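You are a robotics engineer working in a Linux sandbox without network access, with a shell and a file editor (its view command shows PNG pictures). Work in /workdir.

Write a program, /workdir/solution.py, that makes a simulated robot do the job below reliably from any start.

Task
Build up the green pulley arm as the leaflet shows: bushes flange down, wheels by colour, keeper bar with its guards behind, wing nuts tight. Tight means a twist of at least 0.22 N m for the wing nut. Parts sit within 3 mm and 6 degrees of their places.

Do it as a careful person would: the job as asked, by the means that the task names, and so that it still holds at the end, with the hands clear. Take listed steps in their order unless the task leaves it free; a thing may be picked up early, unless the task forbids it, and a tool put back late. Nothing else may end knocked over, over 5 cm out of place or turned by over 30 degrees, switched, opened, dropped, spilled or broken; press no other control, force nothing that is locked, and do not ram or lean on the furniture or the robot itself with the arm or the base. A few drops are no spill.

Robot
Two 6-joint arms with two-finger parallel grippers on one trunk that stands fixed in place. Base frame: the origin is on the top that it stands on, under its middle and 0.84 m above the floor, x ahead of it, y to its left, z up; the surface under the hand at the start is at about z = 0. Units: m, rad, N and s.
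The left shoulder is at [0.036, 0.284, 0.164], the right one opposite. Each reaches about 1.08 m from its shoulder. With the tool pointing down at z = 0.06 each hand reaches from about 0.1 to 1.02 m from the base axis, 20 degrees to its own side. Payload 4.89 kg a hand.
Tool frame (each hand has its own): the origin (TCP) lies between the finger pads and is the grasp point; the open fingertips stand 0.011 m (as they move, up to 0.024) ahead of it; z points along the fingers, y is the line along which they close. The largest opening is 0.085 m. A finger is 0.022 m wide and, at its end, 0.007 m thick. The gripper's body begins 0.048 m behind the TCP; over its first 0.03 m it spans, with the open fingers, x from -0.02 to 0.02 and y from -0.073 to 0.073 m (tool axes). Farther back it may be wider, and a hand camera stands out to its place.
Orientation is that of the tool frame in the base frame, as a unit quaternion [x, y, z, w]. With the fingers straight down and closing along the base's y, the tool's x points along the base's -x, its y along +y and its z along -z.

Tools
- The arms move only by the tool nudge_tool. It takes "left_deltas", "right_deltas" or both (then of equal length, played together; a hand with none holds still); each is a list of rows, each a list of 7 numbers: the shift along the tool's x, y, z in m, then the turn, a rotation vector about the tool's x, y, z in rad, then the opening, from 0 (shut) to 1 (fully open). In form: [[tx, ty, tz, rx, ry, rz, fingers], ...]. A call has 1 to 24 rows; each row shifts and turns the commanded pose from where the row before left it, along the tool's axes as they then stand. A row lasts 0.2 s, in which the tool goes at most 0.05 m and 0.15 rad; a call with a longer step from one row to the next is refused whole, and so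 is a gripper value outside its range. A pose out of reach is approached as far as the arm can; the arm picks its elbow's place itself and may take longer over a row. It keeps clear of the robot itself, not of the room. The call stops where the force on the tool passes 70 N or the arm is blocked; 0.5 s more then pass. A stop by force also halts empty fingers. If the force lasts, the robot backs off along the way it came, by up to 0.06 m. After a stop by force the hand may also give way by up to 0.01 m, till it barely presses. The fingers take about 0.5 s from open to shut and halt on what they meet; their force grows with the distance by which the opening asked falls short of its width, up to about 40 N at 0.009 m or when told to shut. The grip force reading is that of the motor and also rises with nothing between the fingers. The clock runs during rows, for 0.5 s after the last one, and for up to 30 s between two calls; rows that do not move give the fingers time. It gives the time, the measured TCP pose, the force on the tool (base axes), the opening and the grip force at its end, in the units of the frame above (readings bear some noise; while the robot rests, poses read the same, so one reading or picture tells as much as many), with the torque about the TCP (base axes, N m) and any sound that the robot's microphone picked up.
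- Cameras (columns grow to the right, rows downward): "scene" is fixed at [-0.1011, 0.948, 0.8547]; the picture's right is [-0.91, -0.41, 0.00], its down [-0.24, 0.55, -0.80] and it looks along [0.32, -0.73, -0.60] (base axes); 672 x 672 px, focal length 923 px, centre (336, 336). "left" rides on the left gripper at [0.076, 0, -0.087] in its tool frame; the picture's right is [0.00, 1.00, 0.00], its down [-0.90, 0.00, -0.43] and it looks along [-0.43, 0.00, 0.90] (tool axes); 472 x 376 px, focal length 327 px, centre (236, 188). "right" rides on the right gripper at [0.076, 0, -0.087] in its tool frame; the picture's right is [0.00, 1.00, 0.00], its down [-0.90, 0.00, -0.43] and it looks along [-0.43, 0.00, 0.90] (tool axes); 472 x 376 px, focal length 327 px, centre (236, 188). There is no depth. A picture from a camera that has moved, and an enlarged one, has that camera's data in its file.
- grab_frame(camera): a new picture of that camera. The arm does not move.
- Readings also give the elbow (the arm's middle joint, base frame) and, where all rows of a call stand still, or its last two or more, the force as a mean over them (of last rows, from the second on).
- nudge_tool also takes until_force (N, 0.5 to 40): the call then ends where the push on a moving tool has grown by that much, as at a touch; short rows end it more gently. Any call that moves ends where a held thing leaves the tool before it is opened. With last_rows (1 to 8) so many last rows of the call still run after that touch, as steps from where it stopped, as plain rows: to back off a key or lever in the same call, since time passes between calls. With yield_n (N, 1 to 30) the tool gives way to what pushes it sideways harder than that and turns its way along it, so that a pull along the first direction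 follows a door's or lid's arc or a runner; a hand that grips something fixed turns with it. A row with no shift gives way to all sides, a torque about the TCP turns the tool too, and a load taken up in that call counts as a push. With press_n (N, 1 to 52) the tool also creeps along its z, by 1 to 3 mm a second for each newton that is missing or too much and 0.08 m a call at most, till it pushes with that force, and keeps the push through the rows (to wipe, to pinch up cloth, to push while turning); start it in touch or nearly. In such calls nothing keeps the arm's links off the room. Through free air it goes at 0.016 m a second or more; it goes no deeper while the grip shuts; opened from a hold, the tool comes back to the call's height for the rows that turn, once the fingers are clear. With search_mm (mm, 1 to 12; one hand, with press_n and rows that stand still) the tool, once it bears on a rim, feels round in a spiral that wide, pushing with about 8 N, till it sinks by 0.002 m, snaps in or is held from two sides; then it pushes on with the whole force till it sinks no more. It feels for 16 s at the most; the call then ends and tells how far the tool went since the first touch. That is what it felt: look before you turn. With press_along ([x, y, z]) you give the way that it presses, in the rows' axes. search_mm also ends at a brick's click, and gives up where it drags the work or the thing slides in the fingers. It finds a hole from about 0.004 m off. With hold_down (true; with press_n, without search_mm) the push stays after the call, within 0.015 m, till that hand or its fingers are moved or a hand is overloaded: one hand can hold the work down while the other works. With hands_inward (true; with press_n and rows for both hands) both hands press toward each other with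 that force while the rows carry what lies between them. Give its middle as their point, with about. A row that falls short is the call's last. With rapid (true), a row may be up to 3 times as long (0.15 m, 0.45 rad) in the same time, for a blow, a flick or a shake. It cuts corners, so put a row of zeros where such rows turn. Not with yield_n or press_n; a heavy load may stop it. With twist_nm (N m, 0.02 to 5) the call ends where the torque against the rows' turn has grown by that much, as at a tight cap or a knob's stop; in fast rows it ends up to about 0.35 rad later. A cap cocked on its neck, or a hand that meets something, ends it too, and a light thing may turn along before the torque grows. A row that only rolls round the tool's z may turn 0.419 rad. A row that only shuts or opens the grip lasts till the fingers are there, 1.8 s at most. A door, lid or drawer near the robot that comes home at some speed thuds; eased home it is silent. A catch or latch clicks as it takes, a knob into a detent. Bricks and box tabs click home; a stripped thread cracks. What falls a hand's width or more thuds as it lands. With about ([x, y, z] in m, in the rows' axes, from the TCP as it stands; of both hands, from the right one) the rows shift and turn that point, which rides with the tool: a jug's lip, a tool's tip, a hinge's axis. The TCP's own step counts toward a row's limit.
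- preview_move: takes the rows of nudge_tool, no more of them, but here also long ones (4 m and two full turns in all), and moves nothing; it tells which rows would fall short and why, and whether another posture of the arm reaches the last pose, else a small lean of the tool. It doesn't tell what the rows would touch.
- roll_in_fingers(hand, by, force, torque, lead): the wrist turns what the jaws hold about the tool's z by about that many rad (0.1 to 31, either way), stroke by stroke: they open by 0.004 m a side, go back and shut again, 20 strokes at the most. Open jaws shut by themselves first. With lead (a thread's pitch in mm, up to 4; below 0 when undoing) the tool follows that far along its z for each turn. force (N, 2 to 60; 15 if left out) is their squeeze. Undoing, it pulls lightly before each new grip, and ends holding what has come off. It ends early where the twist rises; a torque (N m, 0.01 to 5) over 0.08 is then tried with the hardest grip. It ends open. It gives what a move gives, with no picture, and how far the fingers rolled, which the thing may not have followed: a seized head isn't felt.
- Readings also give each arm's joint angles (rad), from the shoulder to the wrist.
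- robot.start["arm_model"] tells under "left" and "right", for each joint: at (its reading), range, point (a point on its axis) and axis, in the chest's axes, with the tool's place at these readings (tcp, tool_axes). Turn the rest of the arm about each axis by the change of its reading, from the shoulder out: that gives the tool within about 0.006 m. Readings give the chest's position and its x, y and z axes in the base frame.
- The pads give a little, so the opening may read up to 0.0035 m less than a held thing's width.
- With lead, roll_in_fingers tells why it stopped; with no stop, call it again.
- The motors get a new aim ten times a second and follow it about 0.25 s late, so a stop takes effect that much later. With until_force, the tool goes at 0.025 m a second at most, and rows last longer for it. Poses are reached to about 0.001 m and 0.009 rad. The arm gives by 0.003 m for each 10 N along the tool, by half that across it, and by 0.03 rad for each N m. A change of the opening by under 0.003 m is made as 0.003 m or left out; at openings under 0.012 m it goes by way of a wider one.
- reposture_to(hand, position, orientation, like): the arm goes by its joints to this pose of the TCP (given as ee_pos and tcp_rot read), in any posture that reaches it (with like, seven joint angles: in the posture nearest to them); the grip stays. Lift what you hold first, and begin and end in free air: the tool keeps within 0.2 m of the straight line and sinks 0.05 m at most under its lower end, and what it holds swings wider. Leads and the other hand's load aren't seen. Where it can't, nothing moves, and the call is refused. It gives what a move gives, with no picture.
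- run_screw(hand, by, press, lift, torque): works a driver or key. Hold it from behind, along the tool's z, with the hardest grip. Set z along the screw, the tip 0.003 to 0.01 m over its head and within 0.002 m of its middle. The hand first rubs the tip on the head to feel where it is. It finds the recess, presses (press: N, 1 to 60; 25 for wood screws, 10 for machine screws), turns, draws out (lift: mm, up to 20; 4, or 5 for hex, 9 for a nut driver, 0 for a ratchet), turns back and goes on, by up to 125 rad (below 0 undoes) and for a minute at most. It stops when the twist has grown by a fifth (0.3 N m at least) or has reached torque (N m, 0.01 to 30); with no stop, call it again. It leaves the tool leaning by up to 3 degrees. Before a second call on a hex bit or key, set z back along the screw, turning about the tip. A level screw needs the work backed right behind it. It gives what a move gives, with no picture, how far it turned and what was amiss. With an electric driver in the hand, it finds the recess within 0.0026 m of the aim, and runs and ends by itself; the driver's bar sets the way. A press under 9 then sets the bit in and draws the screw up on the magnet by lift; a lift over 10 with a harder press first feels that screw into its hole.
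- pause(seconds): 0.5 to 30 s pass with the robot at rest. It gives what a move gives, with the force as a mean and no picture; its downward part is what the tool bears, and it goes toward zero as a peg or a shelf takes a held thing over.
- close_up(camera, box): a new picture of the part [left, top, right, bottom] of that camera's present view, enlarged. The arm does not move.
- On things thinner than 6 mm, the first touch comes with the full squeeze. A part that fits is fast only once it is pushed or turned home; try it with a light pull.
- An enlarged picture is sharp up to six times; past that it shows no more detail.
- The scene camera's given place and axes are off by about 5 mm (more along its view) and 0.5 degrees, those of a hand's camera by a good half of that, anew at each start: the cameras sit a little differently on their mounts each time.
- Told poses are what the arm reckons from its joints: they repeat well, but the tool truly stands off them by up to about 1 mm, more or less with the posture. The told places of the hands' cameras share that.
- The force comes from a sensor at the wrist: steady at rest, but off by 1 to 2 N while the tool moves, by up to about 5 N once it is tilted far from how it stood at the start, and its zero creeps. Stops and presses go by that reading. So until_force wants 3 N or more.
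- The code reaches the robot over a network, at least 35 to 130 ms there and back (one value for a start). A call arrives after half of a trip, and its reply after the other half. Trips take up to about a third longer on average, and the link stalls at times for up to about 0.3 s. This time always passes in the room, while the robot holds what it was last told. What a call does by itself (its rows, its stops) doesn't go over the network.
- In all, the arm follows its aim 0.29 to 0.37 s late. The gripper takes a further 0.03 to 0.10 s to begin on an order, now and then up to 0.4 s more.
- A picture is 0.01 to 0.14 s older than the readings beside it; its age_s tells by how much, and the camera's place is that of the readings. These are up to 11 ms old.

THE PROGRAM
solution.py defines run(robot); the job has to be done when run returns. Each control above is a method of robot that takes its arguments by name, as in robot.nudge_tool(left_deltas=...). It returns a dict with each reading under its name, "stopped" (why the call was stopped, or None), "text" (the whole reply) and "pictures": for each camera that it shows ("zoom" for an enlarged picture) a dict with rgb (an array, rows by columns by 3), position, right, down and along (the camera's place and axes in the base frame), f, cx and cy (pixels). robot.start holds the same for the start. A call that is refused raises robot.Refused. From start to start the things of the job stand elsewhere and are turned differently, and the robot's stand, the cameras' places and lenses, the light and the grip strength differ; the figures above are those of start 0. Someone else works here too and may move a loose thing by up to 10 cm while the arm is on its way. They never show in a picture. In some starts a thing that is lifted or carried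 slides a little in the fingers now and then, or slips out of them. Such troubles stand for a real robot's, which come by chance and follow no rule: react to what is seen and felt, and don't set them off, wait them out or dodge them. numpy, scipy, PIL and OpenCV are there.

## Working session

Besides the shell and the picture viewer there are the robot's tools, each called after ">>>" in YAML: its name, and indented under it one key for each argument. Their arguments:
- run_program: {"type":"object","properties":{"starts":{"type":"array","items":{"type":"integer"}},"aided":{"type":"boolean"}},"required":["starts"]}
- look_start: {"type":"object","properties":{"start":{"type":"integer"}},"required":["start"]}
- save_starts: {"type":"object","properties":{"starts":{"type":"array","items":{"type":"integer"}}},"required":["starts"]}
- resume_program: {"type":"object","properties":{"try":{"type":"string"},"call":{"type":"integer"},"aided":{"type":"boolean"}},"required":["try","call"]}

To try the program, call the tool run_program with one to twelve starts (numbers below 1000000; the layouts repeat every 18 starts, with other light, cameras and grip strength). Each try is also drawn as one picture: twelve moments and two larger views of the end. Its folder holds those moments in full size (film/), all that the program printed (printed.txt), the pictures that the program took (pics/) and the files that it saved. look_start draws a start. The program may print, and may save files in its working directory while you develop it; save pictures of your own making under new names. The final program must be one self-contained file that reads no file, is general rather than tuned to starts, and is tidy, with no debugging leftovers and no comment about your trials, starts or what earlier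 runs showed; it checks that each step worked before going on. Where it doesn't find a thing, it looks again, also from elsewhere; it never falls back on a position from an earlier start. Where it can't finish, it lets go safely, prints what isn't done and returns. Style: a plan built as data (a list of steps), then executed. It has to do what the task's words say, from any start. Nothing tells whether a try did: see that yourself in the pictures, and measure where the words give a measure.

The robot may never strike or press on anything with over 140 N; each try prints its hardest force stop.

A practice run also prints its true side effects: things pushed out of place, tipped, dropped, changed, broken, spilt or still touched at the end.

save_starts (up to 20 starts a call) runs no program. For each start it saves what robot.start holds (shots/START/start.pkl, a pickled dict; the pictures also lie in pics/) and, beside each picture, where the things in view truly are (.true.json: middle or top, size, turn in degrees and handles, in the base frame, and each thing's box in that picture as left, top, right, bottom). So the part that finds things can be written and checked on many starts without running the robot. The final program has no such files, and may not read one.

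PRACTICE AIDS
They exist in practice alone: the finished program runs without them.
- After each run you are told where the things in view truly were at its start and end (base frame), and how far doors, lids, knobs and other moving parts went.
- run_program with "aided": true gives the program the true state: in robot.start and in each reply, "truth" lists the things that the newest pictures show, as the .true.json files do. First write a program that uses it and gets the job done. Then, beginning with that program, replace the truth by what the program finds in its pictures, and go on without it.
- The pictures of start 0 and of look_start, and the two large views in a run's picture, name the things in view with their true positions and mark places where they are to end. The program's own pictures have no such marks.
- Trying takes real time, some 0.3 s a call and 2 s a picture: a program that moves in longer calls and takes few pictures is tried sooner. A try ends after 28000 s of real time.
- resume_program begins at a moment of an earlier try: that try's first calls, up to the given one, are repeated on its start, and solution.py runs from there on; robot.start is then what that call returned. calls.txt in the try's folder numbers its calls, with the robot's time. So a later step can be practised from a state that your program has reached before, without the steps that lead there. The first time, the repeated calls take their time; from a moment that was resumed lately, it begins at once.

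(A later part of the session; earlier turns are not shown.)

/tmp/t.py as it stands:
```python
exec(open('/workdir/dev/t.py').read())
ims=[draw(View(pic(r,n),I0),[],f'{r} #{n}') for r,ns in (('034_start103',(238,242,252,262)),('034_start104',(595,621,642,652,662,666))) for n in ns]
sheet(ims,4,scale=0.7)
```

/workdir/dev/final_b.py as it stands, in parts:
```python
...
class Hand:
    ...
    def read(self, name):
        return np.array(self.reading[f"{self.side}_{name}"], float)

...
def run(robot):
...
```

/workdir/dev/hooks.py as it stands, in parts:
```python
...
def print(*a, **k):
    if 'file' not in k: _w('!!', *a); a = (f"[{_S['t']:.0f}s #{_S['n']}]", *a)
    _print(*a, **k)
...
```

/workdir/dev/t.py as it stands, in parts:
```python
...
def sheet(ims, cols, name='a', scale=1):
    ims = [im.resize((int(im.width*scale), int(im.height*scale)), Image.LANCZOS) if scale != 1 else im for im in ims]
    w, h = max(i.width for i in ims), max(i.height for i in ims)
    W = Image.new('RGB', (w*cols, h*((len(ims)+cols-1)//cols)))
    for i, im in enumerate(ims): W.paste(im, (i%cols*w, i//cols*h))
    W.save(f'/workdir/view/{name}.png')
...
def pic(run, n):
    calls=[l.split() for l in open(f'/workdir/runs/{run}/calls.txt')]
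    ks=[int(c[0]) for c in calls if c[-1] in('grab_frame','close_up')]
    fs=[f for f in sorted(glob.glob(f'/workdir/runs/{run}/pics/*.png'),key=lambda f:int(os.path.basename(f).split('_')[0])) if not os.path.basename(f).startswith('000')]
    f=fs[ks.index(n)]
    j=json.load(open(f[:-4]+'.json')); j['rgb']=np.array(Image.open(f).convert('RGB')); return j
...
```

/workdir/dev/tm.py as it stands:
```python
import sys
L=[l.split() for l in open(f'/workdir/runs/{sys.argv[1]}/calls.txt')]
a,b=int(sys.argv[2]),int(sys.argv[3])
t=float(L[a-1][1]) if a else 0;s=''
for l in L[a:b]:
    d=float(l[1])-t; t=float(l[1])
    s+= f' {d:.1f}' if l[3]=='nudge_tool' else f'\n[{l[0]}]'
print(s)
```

View /workdir/view/ends.png

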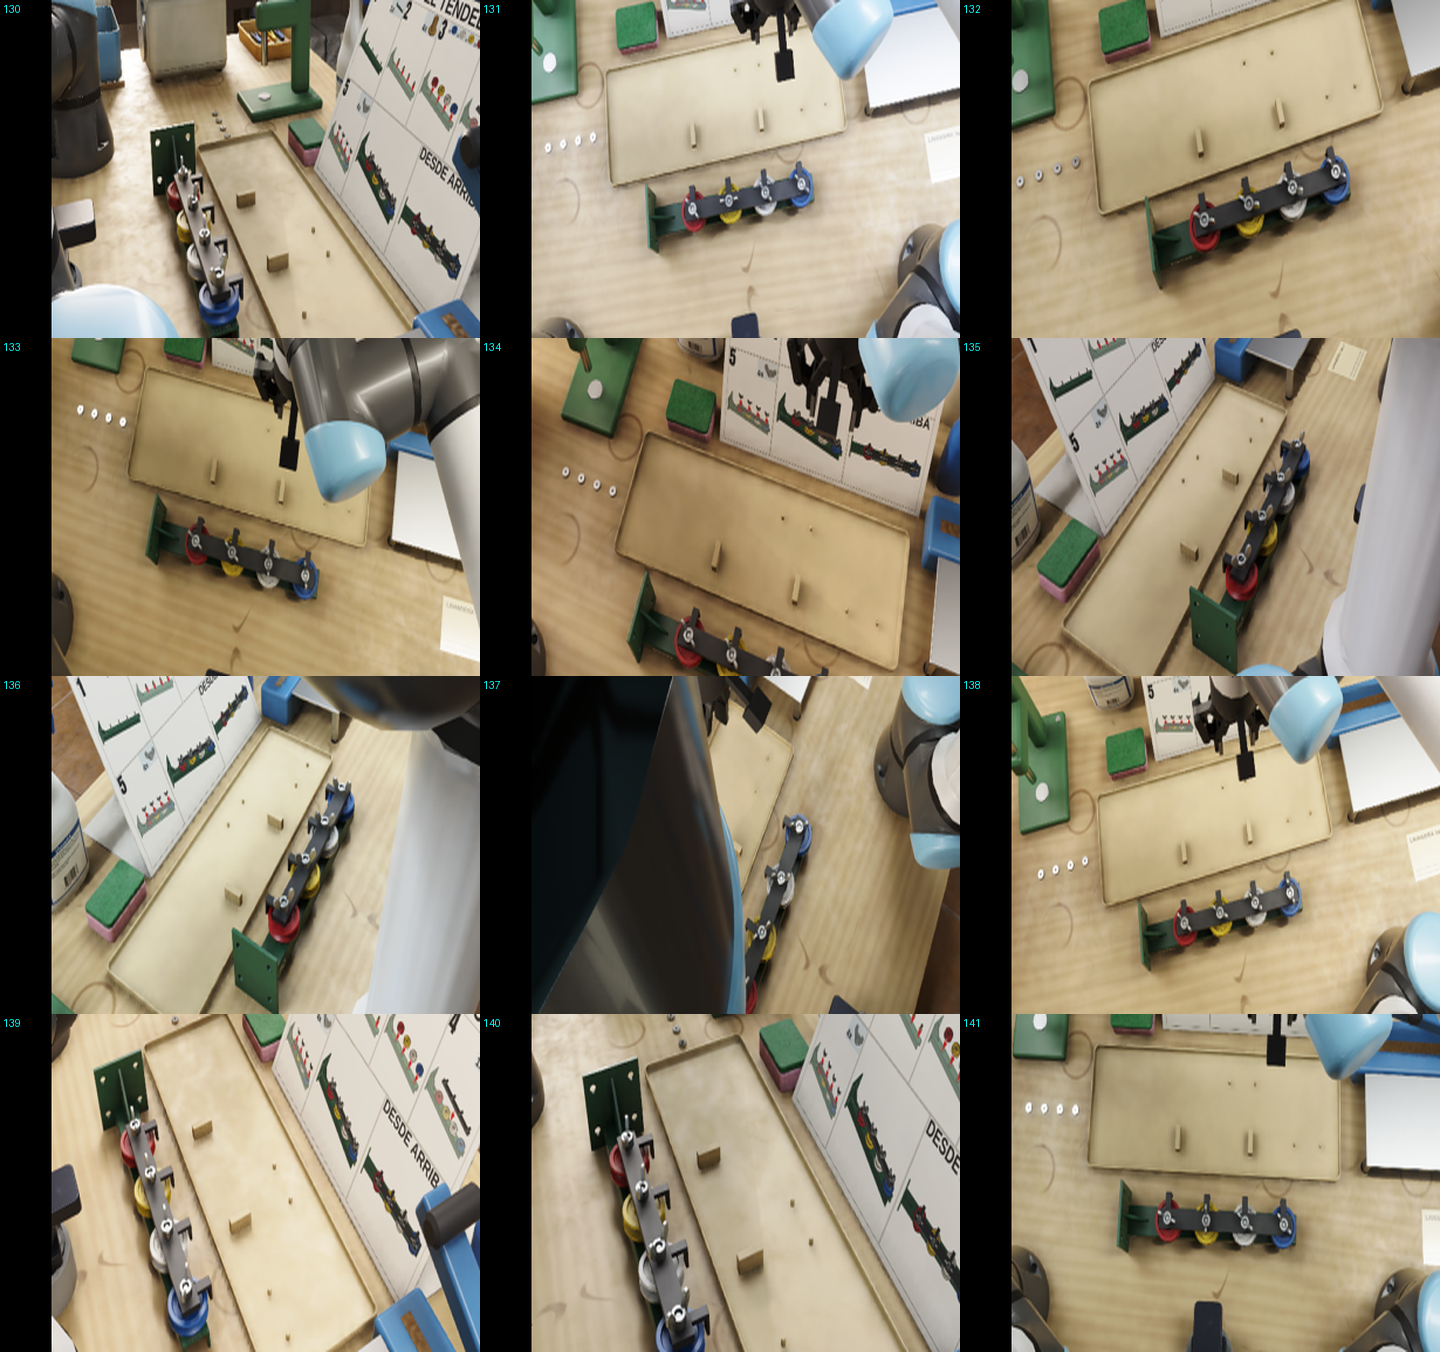

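```bash
cd /workdir && cat > /tmp/drops.py <<'E'
exec(open('/workdir/dev/t.py').read())
def P(run,n):
    calls=[l.split() for l in open(f'/workdir/runs/{run}/calls.txt')]
    ks=[int(c[0]) for c in calls if c[-1] in('grab_frame','close_up')]
    fs=[f for f in sorted(glob.glob(f'/workdir/runs/{run}/pics/*.png'),key=lambda f:int(os.path.basename(f).split('_')[0])) if not os.path.basename(f).startswith('000')]
    im=Image.open(fs[ks.index(n)]).convert('RGB').resize((354,282),Image.LANCZOS)
    ImageDraw.Draw(im).text((3,3),f'{run[-3:]} #{n}',fill=(0,255,255),stroke_width=1,stroke_fill=(0,0,0)); return im
ims=[P('045_start133',n) for n in (338,350,353,359)]+[P('045_start133',n) for n in (371,374,380,389)]+[P('045_start138',n) for n in (334,346,349,355)]+[P('045_start139',n) for n in (374,386,398,401)]
sheet(ims,4,'drops')
E
python3 /tmp/drops.py; python3 dev/tm.py 045_start133 336 392; python3 dev/tm.py 045_start138 332 366; python3 dev/tm.py 045_start139 384 418; python3 dev/tm.py 045_start140 110 145
```

```text
 1.3
[338] 1.1 1.1 3.5 1.2 1.1 1.3 0.9 1.5
[347] 1.1 3.7
[350]
[351] 2.7
[353] 4.6
[355] 1.3 2.7 1.2
[359] 1.1 1.0 3.7 1.7 1.5 0.9 1.1 1.4
[368] 1.1 3.6
[371]
[372] 2.7
[374] 4.6
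[376] 1.3 2.6 1.3
[380] 1.2 1.0 3.7 1.0 1.3 1.1 1.5
[388]
[389] 1.3 2.1 1.0
 1.2
[334] 1.2 1.0 3.7 1.8 1.3 1.1 0.9 1.7
[343] 1.2 3.6
[346]
[347] 2.8
[349] 4.7
[351] 1.3 2.7 1.3
[355] 1.2 1.1 3.7 1.9 1.3 1.1 1.5
[363]
[364] 0.9 2.1
 1.3
[386] 1.2 1.1 3.7 1.8 1.4 0.9 1.1 1.9
[395] 1.2 3.7
[398]
[399] 2.8
[401] 4.6
[403] 1.3 2.7 1.3
[407] 1.1 1.2 3.5 1.1 1.1 1.2 1.9
[415]
[416] 1.0 2.1
 2.3
[112] 0.9 2.7 1.3
[116] 1.4 1.0 3.5 1.1 1.0 1.1 2.6
[124]
[125] 1.2 1.7 1.0 1.1 1.1 1.0 1.1 2.3 4.6 1.1 1.0 1.3
[138] 2.8
[140]
[141] 2.9
[143] 1.4 2.6
```

View /workdir/view/drops.png

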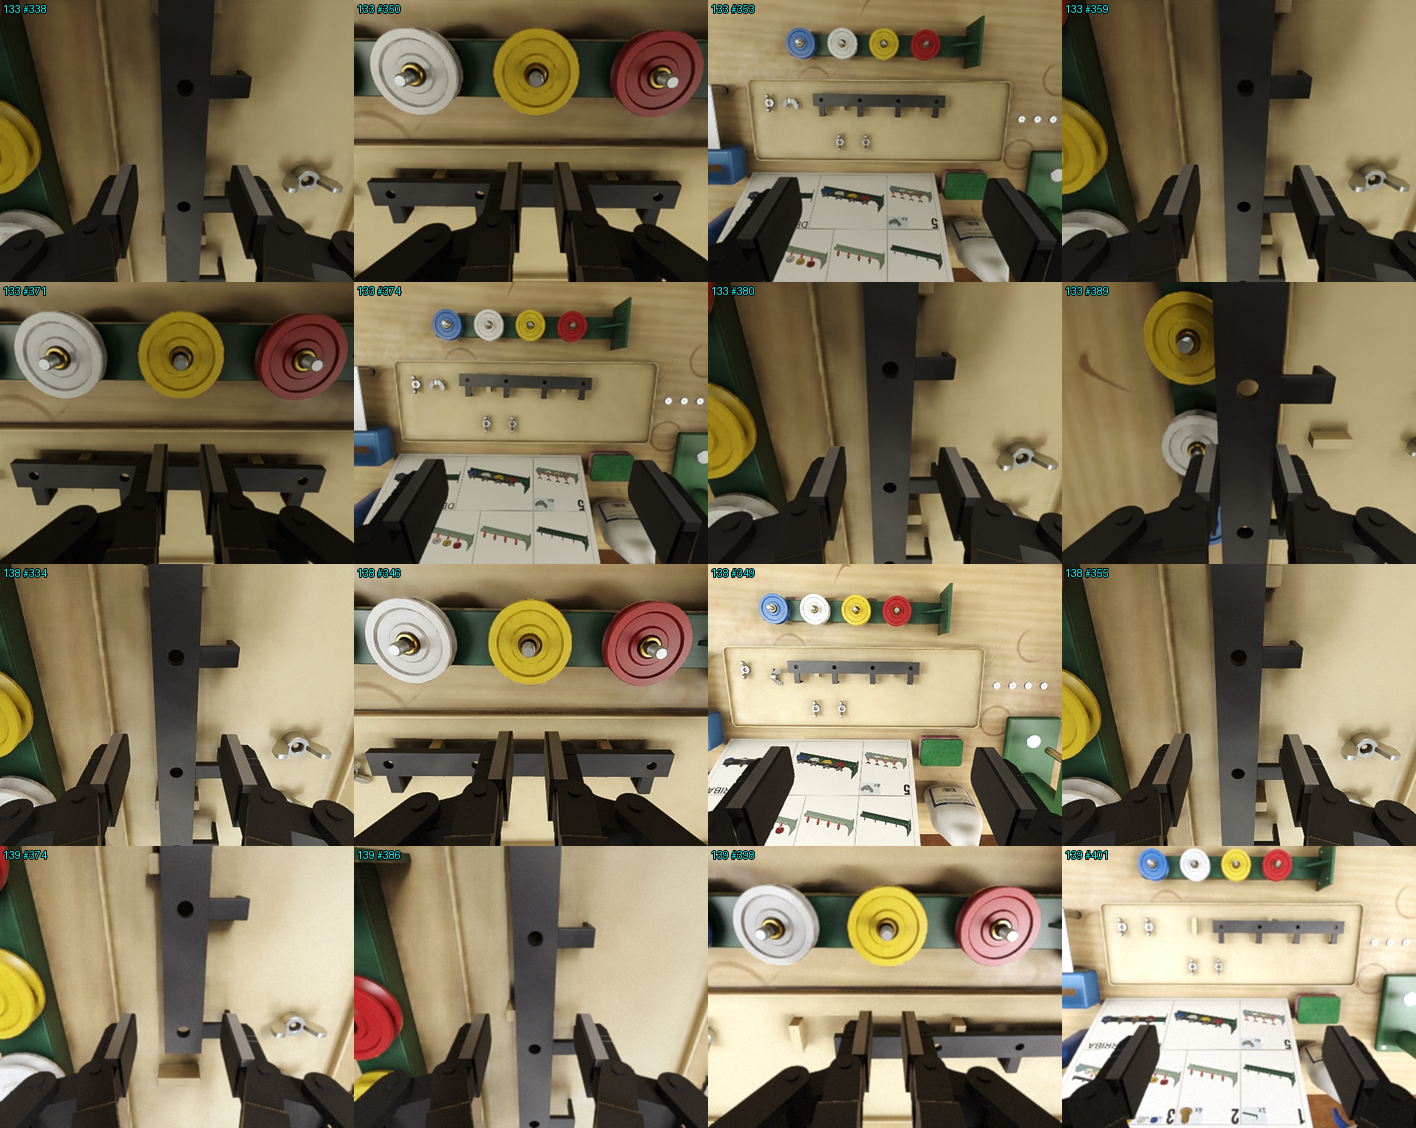

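```bash
cd /workdir && cat > /tmp/d2.py <<'E'
exec(open('/workdir/dev/t.py').read())
def PP(run,a,b):
    calls=[l.split() for l in open(f'/workdir/runs/{run}/calls.txt')]
    ks=[int(c[0]) for c in calls if c[-1] in('grab_frame','close_up')]
    fs=[f for f in sorted(glob.glob(f'/workdir/runs/{run}/pics/*.png'),key=lambda f:int(os.path.basename(f).split('_')[0])) if not os.path.basename(f).startswith('000')]
    out=[]
    for k,f in zip(ks,fs):
        if a<=k<=b:
            im=Image.open(f).convert('RGB').resize((300,239),Image.LANCZOS)
            ImageDraw.Draw(im).text((3,3),f'{run[-3:]} #{k}',fill=(0,255,255),stroke_width=1,stroke_fill=(0,0,0)); out.append(im)
    return out
ims=PP('045_start140',85,150)+PP('045_start139',680,730)
print(len(ims)); sheet(ims[:30],5,'d2')
E
python3 /tmp/d2.py; python3 dev/tm.py 045_start140 80 145; python3 dev/tm.py 045_start139 660 768
```

```text
25
 1.1 1.3
[83]
[84] 2.1
[86] 1.1 2.9 1.3
[90] 1.3 1.1 3.7 1.0 1.3 1.1 1.8
[98]
[99] 1.0 1.8 1.1 1.0 1.1 2.2 4.9 1.1 1.0 1.3
[110] 2.3
[112] 0.9 2.7 1.3
[116] 1.4 1.0 3.5 1.1 1.0 1.1 2.6
[124]
[125] 1.2 1.7 1.0 1.1 1.1 1.0 1.1 2.3 4.6 1.1 1.0 1.3
[138] 2.8
[140]
[141] 2.9
[143] 1.4 2.6
 1.3 2.8 2.7 1.4 2.7 2.7 1.1 2.0 1.1 1.1 1.2 1.1 1.1 1.1 1.1 0.9 2.7
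[678] 2.4
[680] 1.3 2.9 1.3
[684] 1.6 1.1 3.5 1.3 1.2 1.1 1.9
[692] 3.0
[694] 6.4
[696] 7.0
[698] 6.7
[700] 5.4
[702] 6.7
[704] 7.1
[706]
[707] 5.5 1.5 1.9 1.2 1.1 1.1 1.1 1.2 2.3 5.5 1.5 2.1 1.5 1.2 2.3 0.9 1.3 1.1 1.1 1.2 1.2 1.4 2.7 2.7 1.1 2.7 3.1 1.3 2.3 2.9 1.3 3.5 3.0 1.3 3.9 2.7 1.1 4.1 3.7 1.3 4.2 3.8 1.1 3.2 3.5 1.4 2.3 2.7 1.1 1.8 1.1 1.1 1.1 1.1 1.1 1.2 1.1 0.9 2.1
[767] 2.1
```

View /workdir/view/d2.png

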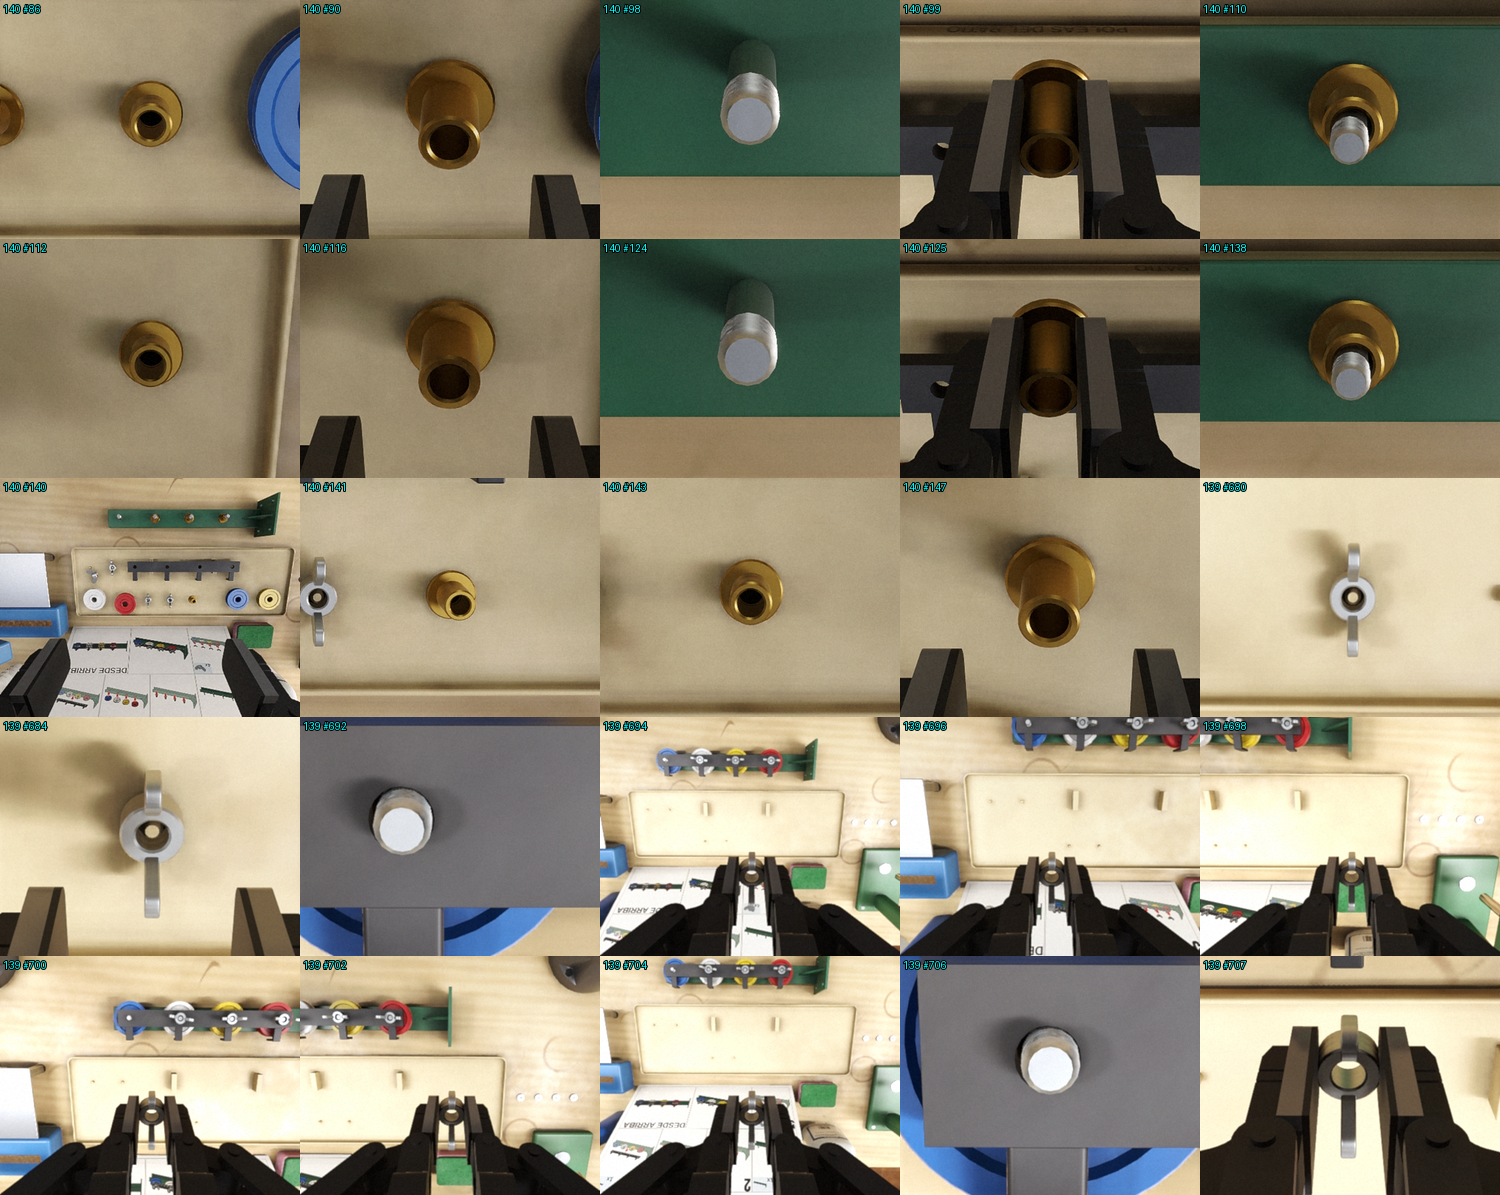

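```bash
cd /workdir && cmp solution.py runs/045_start141/solution.py && echo "same file as tested" && grep -nE "open\(|pickle|truth|json" solution.py; cat runs/045_start1*/printed.txt | grep -o "twist of [0-9.]*" | awk '{print $3}' | sort -n | sed -n '1p;$p;$='
```

```text
same file as tested
0.38
0.67
48
```

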